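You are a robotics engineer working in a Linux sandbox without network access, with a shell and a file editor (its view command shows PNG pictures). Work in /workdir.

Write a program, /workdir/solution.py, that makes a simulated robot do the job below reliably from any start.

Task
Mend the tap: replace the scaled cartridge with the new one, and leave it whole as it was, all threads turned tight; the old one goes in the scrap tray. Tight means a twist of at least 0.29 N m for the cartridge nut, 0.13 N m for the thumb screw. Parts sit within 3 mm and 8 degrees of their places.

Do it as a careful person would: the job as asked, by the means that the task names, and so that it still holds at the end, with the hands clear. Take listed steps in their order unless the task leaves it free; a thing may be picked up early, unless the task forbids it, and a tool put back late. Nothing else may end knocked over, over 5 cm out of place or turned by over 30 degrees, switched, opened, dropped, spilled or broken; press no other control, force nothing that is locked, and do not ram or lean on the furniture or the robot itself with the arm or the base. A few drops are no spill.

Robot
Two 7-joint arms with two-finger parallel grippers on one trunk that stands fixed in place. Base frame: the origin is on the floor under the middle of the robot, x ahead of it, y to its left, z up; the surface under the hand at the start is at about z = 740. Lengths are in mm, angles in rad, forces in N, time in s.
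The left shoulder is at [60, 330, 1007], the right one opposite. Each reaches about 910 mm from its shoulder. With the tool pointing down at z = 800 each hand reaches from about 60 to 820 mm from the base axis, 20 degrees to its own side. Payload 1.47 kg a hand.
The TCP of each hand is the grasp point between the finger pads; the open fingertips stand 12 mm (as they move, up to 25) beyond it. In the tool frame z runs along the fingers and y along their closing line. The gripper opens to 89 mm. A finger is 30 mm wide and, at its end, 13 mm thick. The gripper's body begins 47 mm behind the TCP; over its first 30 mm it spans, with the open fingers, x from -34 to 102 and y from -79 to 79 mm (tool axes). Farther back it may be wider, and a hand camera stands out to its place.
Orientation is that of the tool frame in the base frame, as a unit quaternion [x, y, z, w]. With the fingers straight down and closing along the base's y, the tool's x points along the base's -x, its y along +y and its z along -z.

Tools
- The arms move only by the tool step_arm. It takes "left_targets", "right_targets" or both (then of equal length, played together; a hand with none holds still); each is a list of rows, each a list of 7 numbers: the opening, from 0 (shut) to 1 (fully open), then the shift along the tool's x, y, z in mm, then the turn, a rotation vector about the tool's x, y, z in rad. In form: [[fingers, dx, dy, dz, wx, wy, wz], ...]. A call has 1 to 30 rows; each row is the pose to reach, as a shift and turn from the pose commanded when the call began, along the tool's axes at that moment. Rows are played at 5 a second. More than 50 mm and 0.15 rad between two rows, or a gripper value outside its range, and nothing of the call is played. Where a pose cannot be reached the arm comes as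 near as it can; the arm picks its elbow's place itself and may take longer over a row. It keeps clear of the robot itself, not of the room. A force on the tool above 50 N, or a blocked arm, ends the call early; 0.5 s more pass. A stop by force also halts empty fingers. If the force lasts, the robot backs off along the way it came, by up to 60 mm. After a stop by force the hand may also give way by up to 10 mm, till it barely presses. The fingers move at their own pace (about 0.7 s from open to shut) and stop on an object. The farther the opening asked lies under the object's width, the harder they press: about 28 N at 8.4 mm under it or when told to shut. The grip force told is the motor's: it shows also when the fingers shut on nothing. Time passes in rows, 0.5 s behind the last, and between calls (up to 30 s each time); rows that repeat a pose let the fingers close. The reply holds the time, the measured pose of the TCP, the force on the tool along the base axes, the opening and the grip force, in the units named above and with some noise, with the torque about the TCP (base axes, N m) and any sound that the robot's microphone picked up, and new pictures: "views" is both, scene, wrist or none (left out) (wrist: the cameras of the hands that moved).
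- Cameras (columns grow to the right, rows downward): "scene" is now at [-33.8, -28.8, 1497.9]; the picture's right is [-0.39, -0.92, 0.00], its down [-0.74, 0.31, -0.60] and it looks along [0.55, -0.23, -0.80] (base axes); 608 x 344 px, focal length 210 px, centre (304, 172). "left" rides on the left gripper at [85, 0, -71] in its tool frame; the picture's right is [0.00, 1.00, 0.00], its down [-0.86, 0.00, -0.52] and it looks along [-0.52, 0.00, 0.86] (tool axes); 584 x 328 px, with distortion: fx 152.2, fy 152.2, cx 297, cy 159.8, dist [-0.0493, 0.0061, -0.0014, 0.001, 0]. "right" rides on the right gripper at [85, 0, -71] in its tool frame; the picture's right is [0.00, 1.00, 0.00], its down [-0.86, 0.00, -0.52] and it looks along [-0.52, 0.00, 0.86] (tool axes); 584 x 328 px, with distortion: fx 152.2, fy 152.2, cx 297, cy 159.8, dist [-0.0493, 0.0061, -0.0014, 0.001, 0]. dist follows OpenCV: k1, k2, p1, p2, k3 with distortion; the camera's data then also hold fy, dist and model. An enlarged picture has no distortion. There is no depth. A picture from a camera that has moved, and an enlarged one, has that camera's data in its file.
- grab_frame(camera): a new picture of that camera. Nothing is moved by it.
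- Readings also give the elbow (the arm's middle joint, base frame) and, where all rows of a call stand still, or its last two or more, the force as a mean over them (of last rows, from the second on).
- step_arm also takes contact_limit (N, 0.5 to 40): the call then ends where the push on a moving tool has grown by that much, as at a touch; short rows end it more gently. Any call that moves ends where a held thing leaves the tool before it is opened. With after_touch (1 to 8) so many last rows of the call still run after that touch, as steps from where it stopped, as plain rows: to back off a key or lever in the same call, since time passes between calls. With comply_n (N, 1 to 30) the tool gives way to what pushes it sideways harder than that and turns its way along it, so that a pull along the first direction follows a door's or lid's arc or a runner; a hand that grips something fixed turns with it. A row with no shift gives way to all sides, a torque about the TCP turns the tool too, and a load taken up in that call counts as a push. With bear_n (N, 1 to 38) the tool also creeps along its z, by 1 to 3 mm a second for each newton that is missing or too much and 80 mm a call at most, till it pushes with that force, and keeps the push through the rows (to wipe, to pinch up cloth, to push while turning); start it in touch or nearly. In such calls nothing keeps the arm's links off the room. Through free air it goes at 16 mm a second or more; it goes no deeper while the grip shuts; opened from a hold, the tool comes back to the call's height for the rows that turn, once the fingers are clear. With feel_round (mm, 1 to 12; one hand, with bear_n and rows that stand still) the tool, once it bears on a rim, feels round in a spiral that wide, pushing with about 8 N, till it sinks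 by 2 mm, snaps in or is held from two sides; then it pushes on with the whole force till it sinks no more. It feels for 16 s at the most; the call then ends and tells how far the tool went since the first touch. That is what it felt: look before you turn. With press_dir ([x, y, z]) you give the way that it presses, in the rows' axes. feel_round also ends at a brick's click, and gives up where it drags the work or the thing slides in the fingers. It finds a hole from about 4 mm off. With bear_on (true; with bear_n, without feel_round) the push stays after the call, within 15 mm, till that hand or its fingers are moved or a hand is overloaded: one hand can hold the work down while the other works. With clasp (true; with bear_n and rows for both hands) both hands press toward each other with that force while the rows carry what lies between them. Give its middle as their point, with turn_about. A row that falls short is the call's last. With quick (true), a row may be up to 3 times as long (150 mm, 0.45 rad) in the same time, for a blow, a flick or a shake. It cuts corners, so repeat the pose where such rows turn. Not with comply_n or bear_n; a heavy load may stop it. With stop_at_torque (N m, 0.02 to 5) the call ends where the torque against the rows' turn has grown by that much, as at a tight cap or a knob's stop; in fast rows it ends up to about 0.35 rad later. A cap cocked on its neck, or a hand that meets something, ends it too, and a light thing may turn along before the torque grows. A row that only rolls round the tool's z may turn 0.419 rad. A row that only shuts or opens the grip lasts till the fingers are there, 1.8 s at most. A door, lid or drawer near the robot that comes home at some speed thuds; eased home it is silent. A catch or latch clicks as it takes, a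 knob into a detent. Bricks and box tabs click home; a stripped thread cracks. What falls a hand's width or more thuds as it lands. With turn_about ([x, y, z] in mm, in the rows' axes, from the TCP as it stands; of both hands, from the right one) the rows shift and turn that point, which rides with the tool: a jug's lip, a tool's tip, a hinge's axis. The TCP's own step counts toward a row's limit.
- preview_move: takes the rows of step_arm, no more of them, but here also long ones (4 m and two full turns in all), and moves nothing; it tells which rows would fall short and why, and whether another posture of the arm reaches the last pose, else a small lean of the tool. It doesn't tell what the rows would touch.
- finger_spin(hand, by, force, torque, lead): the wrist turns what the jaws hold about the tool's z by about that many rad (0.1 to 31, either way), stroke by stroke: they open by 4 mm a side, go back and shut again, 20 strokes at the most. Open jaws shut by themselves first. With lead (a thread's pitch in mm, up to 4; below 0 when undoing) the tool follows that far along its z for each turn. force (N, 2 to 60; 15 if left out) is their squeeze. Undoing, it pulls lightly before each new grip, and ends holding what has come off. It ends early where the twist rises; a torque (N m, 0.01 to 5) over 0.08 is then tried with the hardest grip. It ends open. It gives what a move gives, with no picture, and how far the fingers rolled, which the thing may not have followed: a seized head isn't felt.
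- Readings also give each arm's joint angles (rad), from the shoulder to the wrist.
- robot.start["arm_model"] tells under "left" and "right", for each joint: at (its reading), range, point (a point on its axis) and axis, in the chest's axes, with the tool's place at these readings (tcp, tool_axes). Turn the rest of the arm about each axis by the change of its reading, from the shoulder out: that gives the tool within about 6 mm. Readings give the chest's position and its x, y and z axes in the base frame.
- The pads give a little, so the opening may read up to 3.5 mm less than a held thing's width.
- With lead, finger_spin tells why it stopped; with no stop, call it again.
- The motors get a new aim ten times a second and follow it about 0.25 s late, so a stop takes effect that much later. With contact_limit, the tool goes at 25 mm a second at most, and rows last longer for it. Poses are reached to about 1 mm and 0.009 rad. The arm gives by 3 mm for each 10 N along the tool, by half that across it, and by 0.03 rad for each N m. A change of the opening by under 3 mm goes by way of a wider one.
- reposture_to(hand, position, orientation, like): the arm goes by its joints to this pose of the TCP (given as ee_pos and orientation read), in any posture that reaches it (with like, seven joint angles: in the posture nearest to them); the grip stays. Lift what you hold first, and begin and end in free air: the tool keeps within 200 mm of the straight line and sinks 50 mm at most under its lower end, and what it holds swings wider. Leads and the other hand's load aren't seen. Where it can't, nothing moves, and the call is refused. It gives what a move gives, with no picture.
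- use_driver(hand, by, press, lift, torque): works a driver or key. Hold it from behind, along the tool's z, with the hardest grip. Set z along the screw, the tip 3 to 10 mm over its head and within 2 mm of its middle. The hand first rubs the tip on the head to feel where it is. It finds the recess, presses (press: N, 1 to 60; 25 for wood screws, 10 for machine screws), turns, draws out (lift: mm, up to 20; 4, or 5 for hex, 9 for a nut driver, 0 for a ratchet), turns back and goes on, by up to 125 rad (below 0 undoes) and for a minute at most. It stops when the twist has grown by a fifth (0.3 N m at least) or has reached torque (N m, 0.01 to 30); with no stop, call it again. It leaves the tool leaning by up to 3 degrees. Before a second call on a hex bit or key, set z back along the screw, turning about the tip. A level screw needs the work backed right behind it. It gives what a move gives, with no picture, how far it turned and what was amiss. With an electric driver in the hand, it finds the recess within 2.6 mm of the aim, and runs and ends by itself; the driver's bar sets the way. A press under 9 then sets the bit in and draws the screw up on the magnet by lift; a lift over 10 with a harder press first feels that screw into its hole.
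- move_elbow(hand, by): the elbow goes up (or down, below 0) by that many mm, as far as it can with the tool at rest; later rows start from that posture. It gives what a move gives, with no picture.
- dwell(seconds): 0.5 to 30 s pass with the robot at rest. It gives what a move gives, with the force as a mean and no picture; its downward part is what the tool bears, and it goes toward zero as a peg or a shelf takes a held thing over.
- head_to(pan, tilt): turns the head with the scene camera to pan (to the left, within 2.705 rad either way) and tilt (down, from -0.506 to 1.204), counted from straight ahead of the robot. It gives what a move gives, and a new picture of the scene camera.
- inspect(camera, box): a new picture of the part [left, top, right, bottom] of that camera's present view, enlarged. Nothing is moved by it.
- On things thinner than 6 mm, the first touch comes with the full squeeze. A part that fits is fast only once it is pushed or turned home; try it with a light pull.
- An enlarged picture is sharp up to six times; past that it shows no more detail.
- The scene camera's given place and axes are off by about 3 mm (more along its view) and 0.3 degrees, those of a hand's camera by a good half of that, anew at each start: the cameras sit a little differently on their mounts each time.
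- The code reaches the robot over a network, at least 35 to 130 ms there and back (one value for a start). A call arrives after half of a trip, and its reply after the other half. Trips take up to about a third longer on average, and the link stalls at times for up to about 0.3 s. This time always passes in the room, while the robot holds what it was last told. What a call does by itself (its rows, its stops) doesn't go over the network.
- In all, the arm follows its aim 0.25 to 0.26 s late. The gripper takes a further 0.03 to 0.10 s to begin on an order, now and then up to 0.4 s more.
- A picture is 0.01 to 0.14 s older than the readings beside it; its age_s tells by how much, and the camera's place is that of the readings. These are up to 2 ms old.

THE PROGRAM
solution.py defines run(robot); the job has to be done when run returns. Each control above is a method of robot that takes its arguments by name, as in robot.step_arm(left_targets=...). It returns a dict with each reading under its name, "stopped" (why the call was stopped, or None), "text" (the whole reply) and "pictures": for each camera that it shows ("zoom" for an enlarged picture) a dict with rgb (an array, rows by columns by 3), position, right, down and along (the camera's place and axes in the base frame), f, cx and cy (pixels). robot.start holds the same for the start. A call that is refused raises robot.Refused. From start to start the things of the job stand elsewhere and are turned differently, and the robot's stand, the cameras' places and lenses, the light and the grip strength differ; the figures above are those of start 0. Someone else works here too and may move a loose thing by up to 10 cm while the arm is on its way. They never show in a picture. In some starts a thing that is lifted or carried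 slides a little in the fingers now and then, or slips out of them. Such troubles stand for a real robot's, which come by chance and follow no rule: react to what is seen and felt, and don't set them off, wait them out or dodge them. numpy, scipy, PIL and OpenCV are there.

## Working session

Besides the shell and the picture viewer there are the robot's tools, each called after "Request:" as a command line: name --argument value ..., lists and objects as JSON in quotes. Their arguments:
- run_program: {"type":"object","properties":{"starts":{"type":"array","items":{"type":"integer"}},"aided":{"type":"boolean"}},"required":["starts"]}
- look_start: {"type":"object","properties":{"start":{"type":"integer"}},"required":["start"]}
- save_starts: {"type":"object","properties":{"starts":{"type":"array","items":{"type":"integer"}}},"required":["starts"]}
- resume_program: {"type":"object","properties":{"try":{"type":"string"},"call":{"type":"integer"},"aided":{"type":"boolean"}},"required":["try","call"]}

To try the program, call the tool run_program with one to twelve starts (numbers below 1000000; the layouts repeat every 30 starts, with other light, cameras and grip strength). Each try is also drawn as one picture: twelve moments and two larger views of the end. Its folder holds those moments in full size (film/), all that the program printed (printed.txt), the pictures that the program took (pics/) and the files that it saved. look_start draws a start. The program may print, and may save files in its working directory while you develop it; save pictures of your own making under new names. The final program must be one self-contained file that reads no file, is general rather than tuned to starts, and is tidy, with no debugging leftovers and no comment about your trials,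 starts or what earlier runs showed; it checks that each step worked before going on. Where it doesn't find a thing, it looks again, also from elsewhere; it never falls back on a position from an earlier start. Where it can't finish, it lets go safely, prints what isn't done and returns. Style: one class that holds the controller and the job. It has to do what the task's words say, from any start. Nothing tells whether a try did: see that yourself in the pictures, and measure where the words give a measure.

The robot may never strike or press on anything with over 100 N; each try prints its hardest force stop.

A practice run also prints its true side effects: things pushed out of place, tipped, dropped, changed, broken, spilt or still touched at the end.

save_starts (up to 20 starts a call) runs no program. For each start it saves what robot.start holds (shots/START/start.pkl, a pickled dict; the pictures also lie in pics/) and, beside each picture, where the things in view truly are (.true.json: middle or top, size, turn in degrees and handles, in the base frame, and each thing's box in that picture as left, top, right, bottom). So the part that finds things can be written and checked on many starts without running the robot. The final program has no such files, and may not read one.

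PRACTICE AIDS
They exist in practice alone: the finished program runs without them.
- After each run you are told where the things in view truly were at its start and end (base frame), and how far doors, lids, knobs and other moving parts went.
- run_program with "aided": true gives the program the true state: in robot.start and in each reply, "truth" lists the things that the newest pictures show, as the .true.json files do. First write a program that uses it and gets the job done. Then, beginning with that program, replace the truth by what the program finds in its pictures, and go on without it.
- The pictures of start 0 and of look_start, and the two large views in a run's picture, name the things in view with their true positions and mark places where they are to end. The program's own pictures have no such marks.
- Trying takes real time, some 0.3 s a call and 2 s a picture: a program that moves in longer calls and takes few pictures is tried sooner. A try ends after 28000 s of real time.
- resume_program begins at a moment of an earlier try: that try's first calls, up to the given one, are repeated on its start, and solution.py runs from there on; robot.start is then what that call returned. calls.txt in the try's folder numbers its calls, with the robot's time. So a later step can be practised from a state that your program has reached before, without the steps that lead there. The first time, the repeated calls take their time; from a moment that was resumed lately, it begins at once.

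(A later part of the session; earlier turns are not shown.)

View /workdir/runs/042_start2035/film.png

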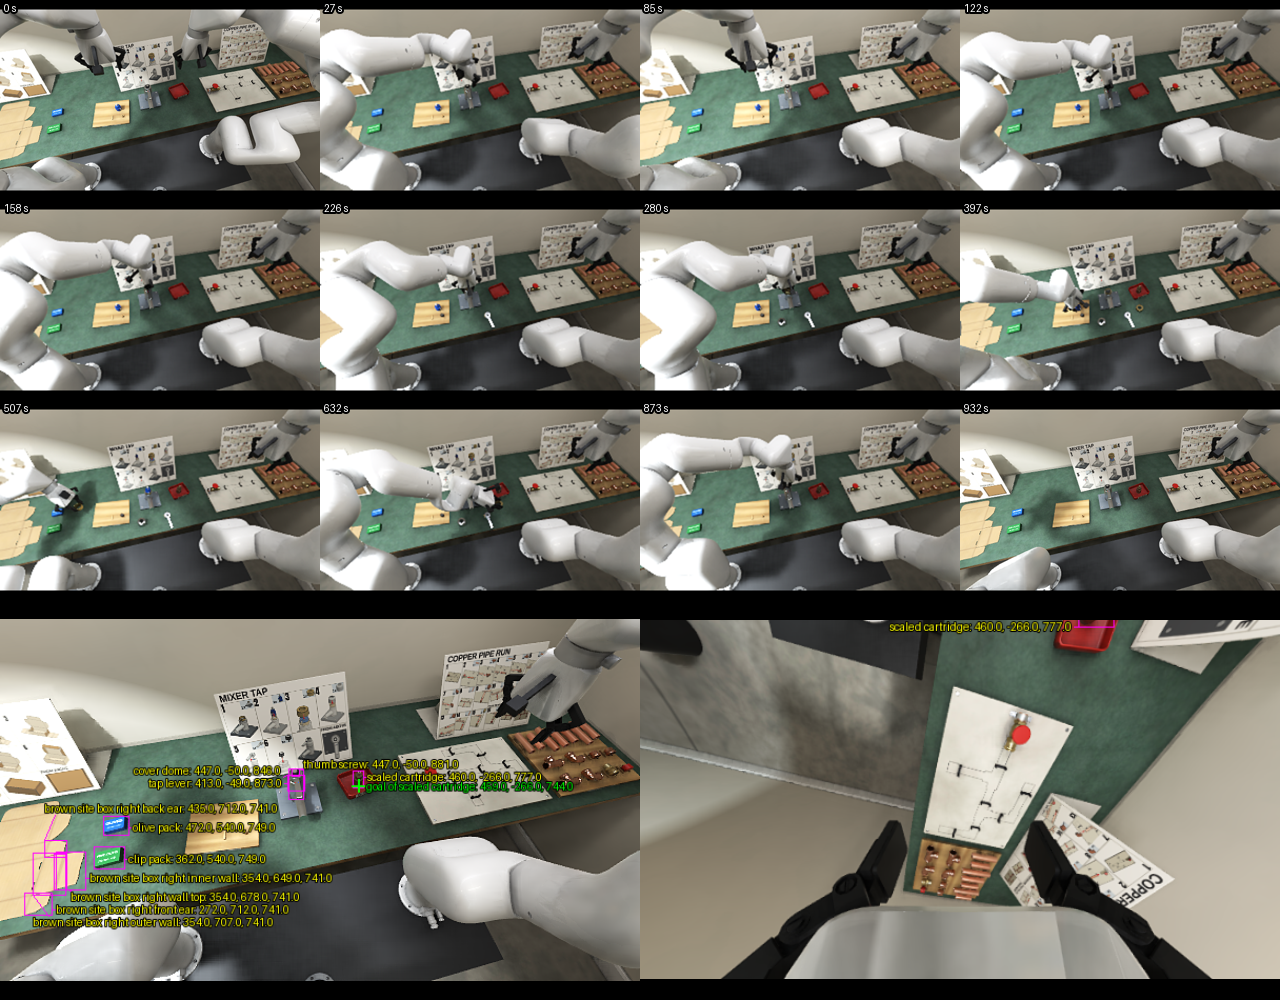

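View /workdir/runs/042_start2026/film.png

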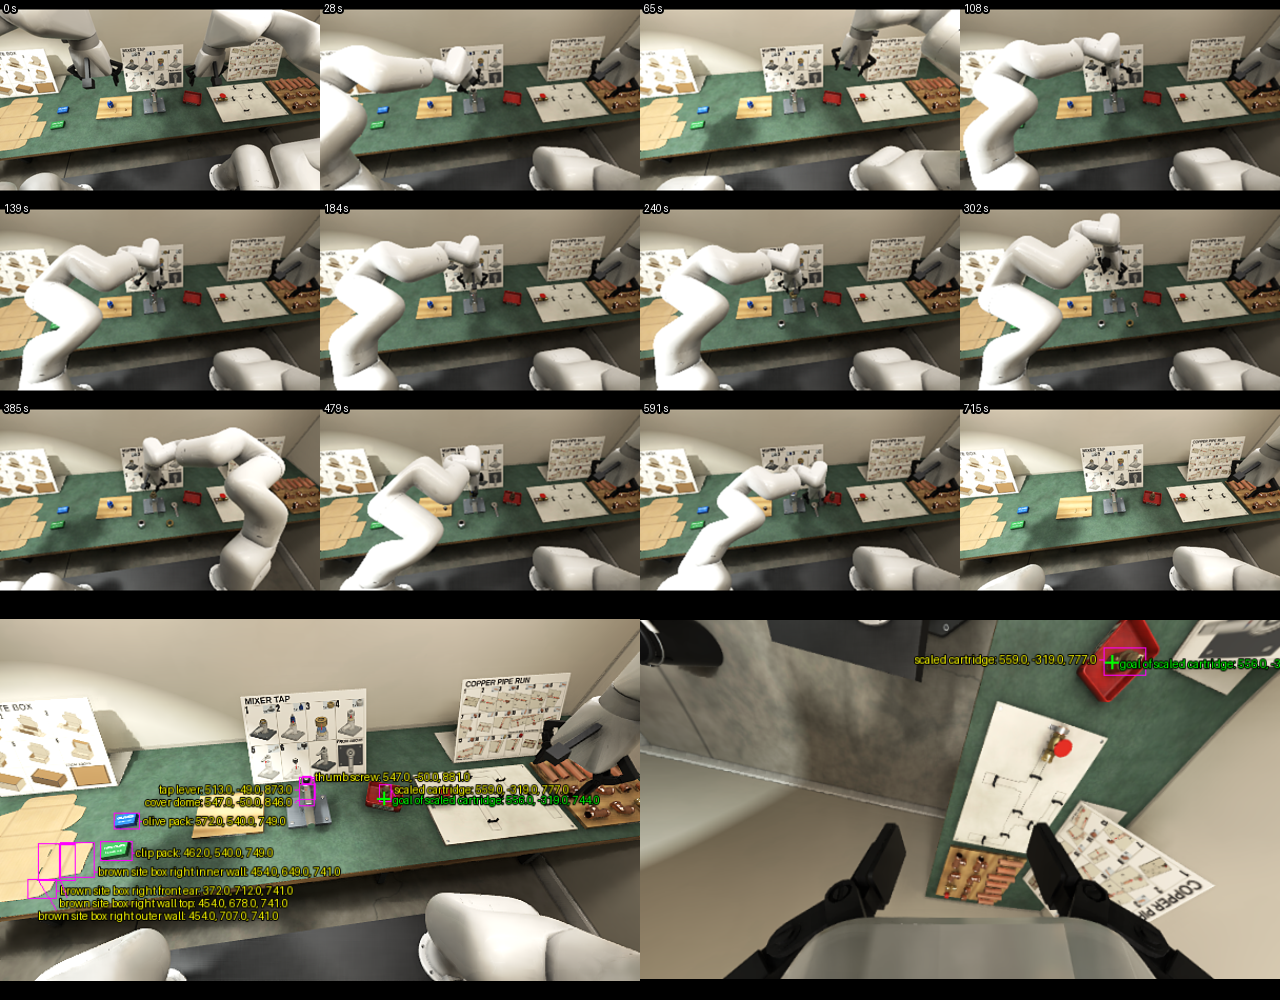

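```bash
cd /workdir; cat runs/042_start2035/printed.txt; echo ----; cat runs/042_start2026/printed.txt; echo ---; head -c 1500 runs/042_start2035/calls.txt; echo; grep -n "def tighten" -A60 solution.py
```

```text
Trying to fit the cartridge nut: the cartridge nut slipped out of the fingers.
The tap is mended.
----
Trying to take off the cartridge nut: the cartridge nut slipped out of the fingers.
The tap is mended.
---
1 4.3 s step_arm
2 5.5 s move_elbow
3 9.6 s step_arm
4 11.2 s move_elbow
5 15.5 s step_arm
6 15.7 s inspect
7 21.4 s step_arm
8 21.5 s inspect
9 23.9 s step_arm
10 24.0 s inspect
11 26.5 s step_arm
12 26.7 s inspect
13 29.2 s step_arm
14 29.3 s inspect
15 31.4 s step_arm
16 31.6 s inspect
17 40.3 s step_arm
18 40.4 s inspect
19 45.1 s step_arm
20 45.3 s inspect
21 48.2 s step_arm
22 53.2 s step_arm
23 53.3 s inspect
24 55.9 s step_arm
25 56.0 s inspect
26 57.9 s step_arm
27 58.1 s inspect
28 66.7 s step_arm
29 66.9 s inspect
30 78.8 s step_arm
31 83.1 s step_arm
32 83.2 s inspect
33 84.9 s inspect
34 85.3 s inspect
35 86.9 s step_arm
36 87.0 s inspect
37 87.3 s inspect
38 88.4 s inspect
39 89.6 s inspect
40 96.8 s step_arm
41 97.0 s inspect
42 101.0 s step_arm
43 101.1 s inspect
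44 108.9 s step_arm
45 109.0 s inspect
46 112.1 s step_arm
47 113.5 s step_arm
48 115.0 s step_arm
49 116.0 s step_arm
50 119.8 s step_arm
51 120.7 s step_arm
52 121.8 s step_arm
53 125.4 s step_arm
54 126.5 s step_arm
55 127.3 s step_arm
56 131.2 s step_arm
57 132.0 s step_arm
58 133.1 s step_arm
59 136.7 s step_arm
60 137.8 s step_arm
61 138.6 s step_arm
62 142.5 s step_arm
63 144.1 s step_arm
64 145.9 s step_arm
65 149.6 s step_arm
66 150.7 s step_arm
67 151.5 s step_arm
68 155.4 s step_arm
69 156.2 s step_arm
70 157.7 s step_arm
71 161.3 s step_arm
72 162.8 s step_arm
73 163.6 s step_arm
74 167.5 s step_arm
75 168.8 s step_arm
76 170.0 s step_arm
77 173.4 s step_arm
78 176.2 s step_arm
79 176.3 s 
```

```bash
cd /workdir; grep -n "    def \|^def \|^class " solution.py | awk -F: '{printf "%s:%s; ", $1, $2}' | sed 's/    def //g' | cut -c1-9000; echo; grep -n -i "tight" solution.py
```

```text
26:def turn(vector); 30:def turn_y(angle); 34:def turn_z(angle); 38:def turn_of(axes); 42:def wrap(angle); 46:def at(point, z); 50:def level(angle); 54:def bearing(vector); 58:def apart(a, b); 63:def place(pose, points); 67:def local(pose, points); 71:def chain(outer, inner); 75:def inverse(pose); 79:def raised(pose, height); 83:def behind(tool, distance); 87:def spun(pose, angle); 91:def lean(pose); 96:def tilt_to(direction); 102:def righted(pose); 106:def pose_of(stance); 110:def stance_of(pose, near_yaw); 116:def between(start, end, stride); 127:def tip_depth(opening); 135:def grid_on(low, high, spacing); 142:def circle(radius, z, spacing, least); 147:def shape(drums=(), blocks=(), rings=(), lines=(), spots=(), spacing=1.5, footprint=None, dullness=1.0); 191:def rims(*pairs); 195:def outline(low, high, z); 200:def frame(low, high); 222:def cartridge(body, trim, dullness); 229:def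 tray(); 267:def distance_to(solid, points); 275:def finger_blocks(opening); 285:def hand_shape(opening); 294:def resting(name, point, axes); 300:def ways_to_rest(name, point); 314:def middle_of(name, pose); 323:def lens_of(picture); 328:def camera_axes(picture); 332:def hsv_of(rgb); 336:def balance_of(picture); 343:def make_view(picture, tool, opening, mount, balance); 351:def remount(view, mount); 356:def project(view, points); 369:def pixel_size(view, point); 373:def inside(view, pixels, margin=2); 377:def lookup(image, pixels); 383:def hidden(points, eye, drums, blocks, shrink=0.35); 404:def unhidden(points, eye, things); 416:def in_sight(view, points, things=()); 424:def contour(view, solid, pose, others=()); 443:def nearest_edges(view, pixels, normals, reach); 458:def colour_map(view, colour); 463:    band(x, *corners); 480:def edge_maps(view, spread); 496:def telling_skin(view, solid, pose, others); 505:def likeness(view, solid, pose, shifts, spread, others=(), most=160); 507:sum_at(images, layers, points); 533:def colour_share(view, solid, pose, others); 538:def sweep(views, solid, poses, shifts, others=(), count=3); 554:def level_grid(xs, ys, z=0.0); 558:def level_shifts(reach, step); 564:def space_shifts(reach, step); 569:def edge_equations(view, solid, pose, reach, others=()); 582:def refine(views, solid, pose, freedom, others=(), axes=np.eye(3), reaches=(3, 2, 2, 1.2, 1.2, 0.8, 0.8)); 610:def best_of(fits); 615:def spot(views, solid, poses, shifts, freedom, others=(), axes=np.eye(3), count=3); 623:def spot_standing(view, solid, poses, shifts, others=(), count=3); 630:def spot_any_way(views, name, guess, others); 632:about(centre, turns); 635:polish(pose, first_turn=np.eye(3)); 641:merit(fit); 653:def turn_to_key(views, pose, others); 667:def seen_from_above(view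, image, grid); 673:def changes(view, earlier, grid); 681:def peaks(weights, grid, size, count); 695:def part(label, seat, width, tips, waist, entry, loose=0.0, pitch=0.0, tight=0.0, angles=None, ends=()); 734:def angle_in(grasp); 739:def tool_at_rest(name, grasp, point, yaw, slant); 747:def overhang(name, grasp, slant); 753:class TapMender; 760:__init__(self, robot); 784:call(self, control, **arguments); 789:reading(self, name); 792:tool(self); 795:stance(self); 801:middle_yaw(self, point); 804:stance_for(self, pose); 807:stretch(self, pose); 812:reaches(self, pose); 818:within_reach(self, pose, lowest); 823:rows(self, stances); 828:follow(self, wanted, broke_off); 843:play(self, stances, **guards); 861:lose_part(self); 867:move(self, pose, stride=40, hold=0, **guards); 871:shift(self, up=0.0, roll=0.0, stride=40, hold=0, **guards); 875:grip(self, opening); 879:gap(self, points, ignore=()); 888:missing(self); 891:forearm(self, tool); 898:clearance(self, tool, opening=None, ignore=(), empty=False); 909:crossing_height(self); 915:way_to(self, pose); 917:    over(stance, height); 920:    clear_height(one, other, least, margins); 940:stopover(self, pose); 942:    clear(one, other); 956:travel(self, pose, opening=None); 970:unwind(self); 984:use(self, hand); 990:stand_by(self); 997:things(self, *but); 1000:held_thing(self); 1003:picture(self, centre, half); 1012:look(self, point, radius); 1016:overview(self, station); 1024:find_tap(self); 1042:put_tap(self, pose); 1048:watch_tap(self); 1059:seat(self, name); 1062:calibrate(self, hand, looks, tap_doubt, mount_doubt); 1077:    unpack(x); 1082:    misfit(x); 1111:note_station(self, hand, ahead, aside, height, yaw); 1115:survey(self); 1141:find_leaflet(self); 1149:floors_near(self, name, point); 1163:rests_near(self, name, view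, point, reach); 1175:candidates(self, name, view, earlier=None); 1191:search(self, name); 1201:hand_for(self, name, point); 1206:look_at(self, name, pose, yaw=None, shun=()); 1223:examine(self, name, guess); 1256:could_rest(self, name, pose); 1271:cells(self, points); 1274:over_table(self, points); 1277:on_tap(self, point); 1280:guesses(self, name); 1293:locate(self, name); 1306:in_hand(self); 1326:slant_for(self, name, grasp); 1336:grips_on_axis(self, name, pose); 1347:grips_across(self, name, pose, tilt, directions, end=None); 1350:    tool(direction, x, depth); 1354:    merit(entry); 1362:ways_to_grip(self, name, pose); 1384:grip_for(self, name, pose); 1397:free_runs(self, name, pose); 1400:    outside_tray(points); 1403:    room(shift); 1415:nudge(self, name, pose); 1418:    path(run, depth, roll, tilt); 1426:    merit(choice); 1451:make_room(self, name, pose); 1462:pick_up(self, name, pose); 1486:hold(self, name, grasp); 1497:way_out(self, tool); 1499:    clear(shifts); 1509:clear_over(self, tool, least); 1514:lift(self); 1518:let_go(self); 1527:draw_back(self, distance); 1531:hand_pose(self, point, yaw, slant=0.0); 1534:yaw_at(self, point, slant, hover, margin, ignore=(), regrip=False); 1549:could_regrip(self, pose); 1556:free_spots(self, name); 1572:is_bare(self, points); 1578:set_down(self, point, yaw, slant=0.0); 1591:park(self); 1601:put_on_mat(self, slant); 1614:find_tray(self); 1621:put_in_tray(self, slant); 1622:    aim(); 1641:lower_into(self, tool, entry, force); 1647:fit_socket(self, view, guess); 1651:find_socket(self); 1662:socket_in_place(self); 1672:put_in_socket(self); 1692:take(self, name, pose); 1701:take_thread(self, name, height, way); 1720:unscrew(self, name, height); 1739:pull_tight(self, name, height); 1750:screw_home(self, name); 1766:prepare(self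); 1774:is_parked(self, name, pose); 1785:set_aside(self, name); 1795:scrap_old(self); 1799:fetch(self, name); 1810:insert(self, name); 1815:    home(); 1832:sits(self, name); 1848:put_on(self, name); 1861:fasten_lever(self); 1871:lay_aside(self); 1876:touch_down(self); 1879:make_safe(self); 1896:work(self); 1921:def run(robot); 

695:def part(label, seat, width, tips, waist, entry, loose=0.0, pitch=0.0, tight=0.0, angles=None, ends=()):
701:    ends: other points at which it can be drawn out of a tight place.
704:                           loose=loose, pitch=pitch, tight=tight, angles=angles, ends=ends)
712:    "screw": part("thumb screw", 129.0, 22.0, 15.0, 18.5, 13.0, loose=3.2, pitch=0.8, tight=0.13),
716:    "nut": part("cartridge nut", 92.0, 45.0, 3.5, 14.0, 16.0, loose=4.6, pitch=1.5, tight=0.29),
1364:        a lean toward its top, so that it can be stood up. The later lists serve to get a part out of a tight place."""
1739:    def pull_tight(self, name, height):
1740:        """Turn on in small steps and measure the twist; tells whether it has got well over what counts as tight."""
1741:        tight, twists = PARTS[name].tight, []
1746:            if sum(twist > 1.5 * tight + 0.04 for twist in twists) >= 3:
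1748:        return sorted(twists)[-3] > tight + 0.09 or np.mean(twists[-12:]) > tight + 0.025
1756:            stopped = self.shift(roll=stroke, bear_n=4, stop_at_torque=0.12 + 0.45 * data.tight)
1759:            if (stopped or count > 5) and self.pull_tight(name, height):
1762:        raise RuntimeError(f"the {data.label} does not come tight")
```

```bash
cd /workdir; sed -n 1690,1922p solution.py
```

```text
        raise RuntimeError("the thumb screw did not go into its socket")

    def take(self, name, pose):
        if self.on_tap(pose[0]) and PARTS[name].pitch and lean(pose) < 0.1:
            self.unscrew(name, pose[0][2] - self.seat(name)[0][2])
        else:
            self.pick_up(name, pose)
        self.lift()

    # ------------------------------------------------------------ threads

    def take_thread(self, name, height, way):
        """Shut the fingers on a threaded part with the wrist wound back; gives the stroke that it has that way."""
        data = PARTS[name]
        centre = place(self.seat(name), UP * (max(height, 0) + data.tips + tip_depth(data.width)))
        if apart(self.tool()[0], centre) > 4 or self.tool()[0][2] > centre[2] + 8:
            above = at(centre, self.seat(name)[0][2] + SHAPES[name].points[:, 2].max() + height + 32)
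            self.travel((above, turn_z(self.middle_yaw(centre) - way * 2.4) @ FINGERS_DOWN), data.width + 12)
            if self.move((centre, pose_of(self.aims[self.hand])[1]), stride=5, contact_limit=5):
                raise RuntimeError(f"something is in the way at the {data.label}")
        else:
            self.grip(data.width + 10)
        start = self.aims[self.hand]
        wound = np.r_[centre, 0, 0, start[5] - way * ROLL_LIMIT - self.reading("joint angles")[6]]
        self.play([np.r_[wound[:5], start[5]]] + between(np.r_[wound[:5], start[5]], wound, 40))
        self.grip(0)
        if abs(self.reading("width") - data.width + 1) > 4:
            raise RuntimeError(f"the fingers did not close on the {data.label}")
        return way * ROLL_LIMIT - self.reading("joint angles")[6]

    def unscrew(self, name, height):
        """Turn a part out, stroke by stroke. Once it is loose, a light pull takes it off where its thread ends."""
        data = PARTS[name]
        for _ in range(12):
            stroke = self.take_thread(name, height, 1)
            grasp = chain(inverse(self.tool()), raised(self.seat(name), height))
            rise, low = data.pitch * stroke / (2 * PI), self.aims[self.hand][2]
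            if height > 0.5:
                self.shift(up=2.5)
            self.shift(up=low + rise + 2.5 - self.aims[self.hand][2], roll=stroke, hold=2)
            if self.reading("mean force")[2] > -2.5:
                self.shift(up=3, hold=2)
                if self.reading("mean force")[2] > -2.5:
                    return self.hold(name, grasp)
            rise = min(rise, max(data.loose - height, 0))
            self.shift(up=low + rise - self.aims[self.hand][2])
            height += rise
        raise RuntimeError(f"the {data.label} does not come off")

    def pull_tight(self, name, height):
        """Turn on in small steps and measure the twist; tells whether it has got well over what counts as tight."""
        tight, twists = PARTS[name].tight, []
        self.take_thread(name, height, -1)
        for _ in range(20):
            self.shift(roll=-0.05)
            twists.append(self.reading("moment")[2])
            if sum(twist > 1.5 * tight + 0.04 for twist in twists) >= 3:
                return True
        return sorted(twists)[-3] > tight + 0.09 or np.mean(twists[-12:]) > tight + 0.025

    def screw_home(self, name):
        data = PARTS[name]
        height = data.loose
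        for count in range(11):
            stroke = self.take_thread(name, height, -1)
            yaw = self.aims[self.hand][5]
            stopped = self.shift(roll=stroke, bear_n=4, stop_at_torque=0.12 + 0.45 * data.tight)
            height = max(height + data.pitch * (self.aims[self.hand][5] - yaw) / (2 * PI), 0)
            self.shift(up=self.tool()[0][2] - self.aims[self.hand][2])
            if (stopped or count > 5) and self.pull_tight(name, height):
                self.grip(data.width + 14)
                return self.draw_back(25)
        raise RuntimeError(f"the {data.label} does not come tight")

    # ------------------------------------------------------------ the steps

    def prepare(self):
        """Make sure of the tray, the socket and the new cartridge before the tap is opened."""
        if "tray" not in self.poses:
            self.find_tray()
        if "socket" not in self.poses:
            self.find_socket()
        self.set_aside("new")

    def is_parked(self, name, pose):
        x, y, z = local(self.poses["tray"], middle_of(name, pose))
        in_tray = abs(x) < TRAY[1][0] - 5 and abs(y) < TRAY[1][1] - 5 and z < 42
        from_socket = apart(pose[0], self.poses["socket"][0])
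        if name == "old":
            return in_tray and not (name in self.fallen and self.grip_for(name, pose)[0])
        if name == "screw":
            return from_socket < 6 and lean(pose) < 0.3
        off_tap = apart(pose[0], self.poses["body"][0]) > 90 and pose[0][2] < self.table + 40
        return lean(pose) < 0.2 and off_tap and not in_tray and from_socket > 36

    def set_aside(self, name):
        """Bring a part to its place off the tap, and see it there."""
        for _ in range(7):
            pose = self.locate(name)
            if self.is_parked(name, pose):
                return
            self.take(name, pose)
            self.park()
        raise RuntimeError(f"the {PARTS[name].label} does not stay where it is put")

    def scrap_old(self):
        self.find_tray()
        self.set_aside("old")

    def fetch(self, name):
        """Take a part upright into the left hand, standing it up or passing it over first."""
        for _ in range(7):
            pose = self.locate(name)
            self.take(name, pose)
            on_axis = lean(pose) < 0.45 and angle_in(self.grasp) < 0.25 and np.hypot(*self.grasp[0][:2]) < 8
            if on_axis and self.hand == "left":
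                return
            self.park()
        raise RuntimeError(f"the {PARTS[name].label} could not be stood up")

    def insert(self, name):
        """Lower the held part onto the tap until it has entered, feeling round where it lands on a rim."""
        data, seat = PARTS[name], self.seat(name)
        yaw = self.middle_yaw(seat[0]) + (2.4 if data.pitch else -2.2)

        def home():
            return chain(seat, inverse(self.grasp)) if data.angles else self.hand_pose(seat[0], yaw)

        for attempt in range(4):
            self.travel(self.clear_over(home(), data.entry + 10))
            self.in_hand()
            tool = chain(spun(seat, (0, 0, 0.05, -0.05)[attempt]), inverse(self.grasp)) if data.angles else home()
            short = self.lower_into(tool, data.entry, 5)
            if short > data.loose + 2.8:
                self.shift(hold=2, bear_n=8, feel_round=2 + attempt)
                short = self.tool()[0][2] - tool[0][2]
            if -3.3 < short < data.loose + 2.8:
                return
            self.lift()
        self.doubted.add(name)
        raise RuntimeError(f"the {data.label} does not go on")

    def sits(self, name):
        """Look whether a part sits home on the tap, straight and turned right; in doubt, from a second side too.
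        The lever's arm may sag until the screw holds it."""
        data, seat, views = PARTS[name], self.seat(name), []
        dips, tilt, play = ((0, 0.07), 0.04, 4.0) if name == "lever" else ((0,), 0.02, 2.2)
        while len(views) < 2:
            views.append(self.look_at(name, seat, bearing(-seat[1][:, 0]) if data.angles else None, shun=views))
            pose, score = spot(views, SHAPES[name], [(seat[0], seat[1] @ turn_y(dip)) for dip in dips],
                               np.arange(-2, data.entry + 4, 0.7)[:, None] * UP, (0.4, 0.4, 3, tilt, tilt, 0.1),
                               self.things(name), count=5)
            self.poses[name] = pose
            turned = abs(turn_of(pose[1] @ seat[1].T)[2]) if data.angles else 0
            if score > CONVINCING and abs(pose[0][2] - seat[0][2]) < play and lean(pose) < 0.12 and turned < 0.11:
                return True
        return False

    def put_on(self, name):
        data = PARTS[name]
        self.watch_tap()
        self.fetch(name)
        self.insert(name)
        if name == "dome":
            self.shift(hold=6, bear_n=24)
        self.let_go()
        if data.pitch:
            self.screw_home(name)
        if not self.sits(name):
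            raise RuntimeError(f"the {data.label} does not sit right")

    def fasten_lever(self):
        """Screw the lever down. If it has been pushed askew, or dragged along by the screw, it is fitted anew."""
        if not self.sits("lever"):
            self.set_aside("screw")
            self.put_on("lever")
        self.put_on("screw")
        self.watch_tap()
        if not self.sits("lever"):
            raise RuntimeError("the lever is askew under the screw")

    def lay_aside(self):
        """Rest the held part on the mat just as it is held."""
        for point in self.free_spots(self.held)[:1]:
            self.set_down(point, self.middle_yaw(point), angle_in(self.grasp))

    def touch_down(self):
        self.shift(up=self.table - self.tool()[0][2], stride=5, contact_limit=3)

    def make_safe(self):
        """After a failed step: put down what is held, or what the fingers have caught instead, and draw back."""
        for actions in ((self.lift, self.park), (self.lift, self.lay_aside)):
            with suppress(*self.troubles):
                for action in actions if self.held else ():
                    action()
        with suppress(*self.troubles):
            self.shift(hold=2)
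            if self.openings[self.hand] == 0 and self.reading("width") > 3:
                self.touch_down()
            if self.held:
                self.let_go()
        with suppress(*self.troubles):
            self.held = None
            self.grip(max(self.reading("width") + 14, 30))
            self.draw_back(40)

    def work(self):
        steps = [("survey the table", self.survey, ()), ("check the new cartridge", self.prepare, ())]
        steps += [(f"take off the {PARTS[name].label}", self.set_aside, (name,))
                  for name in ("screw", "lever", "dome", "nut")]
        steps += [("put the old cartridge in the scrap tray", self.scrap_old, ())]
        steps += [(f"fit the {PARTS[name].label}", self.put_on, (name,)) for name in ("new", "nut", "dome", "lever")]
        steps += [("fasten the lever with the thumb screw", self.fasten_lever, ())]
        for index, (title, step, arguments) in enumerate(steps):
            for _ in range(12):
                try:
                    for name in self.missing():
                        self.locate(name)
                    step(*arguments)
                    break
                except self.troubles as trouble:
                    print(f"Trying to {title}: {trouble}.")
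                    self.make_safe()
            else:
                print("Not done: " + "; ".join(title for title, _, _ in steps[index:]) + ".")
                break
        else:
            print("The tap is mended.")
        self.stand_by()


def run(robot):
    TapMender(robot).work()
```

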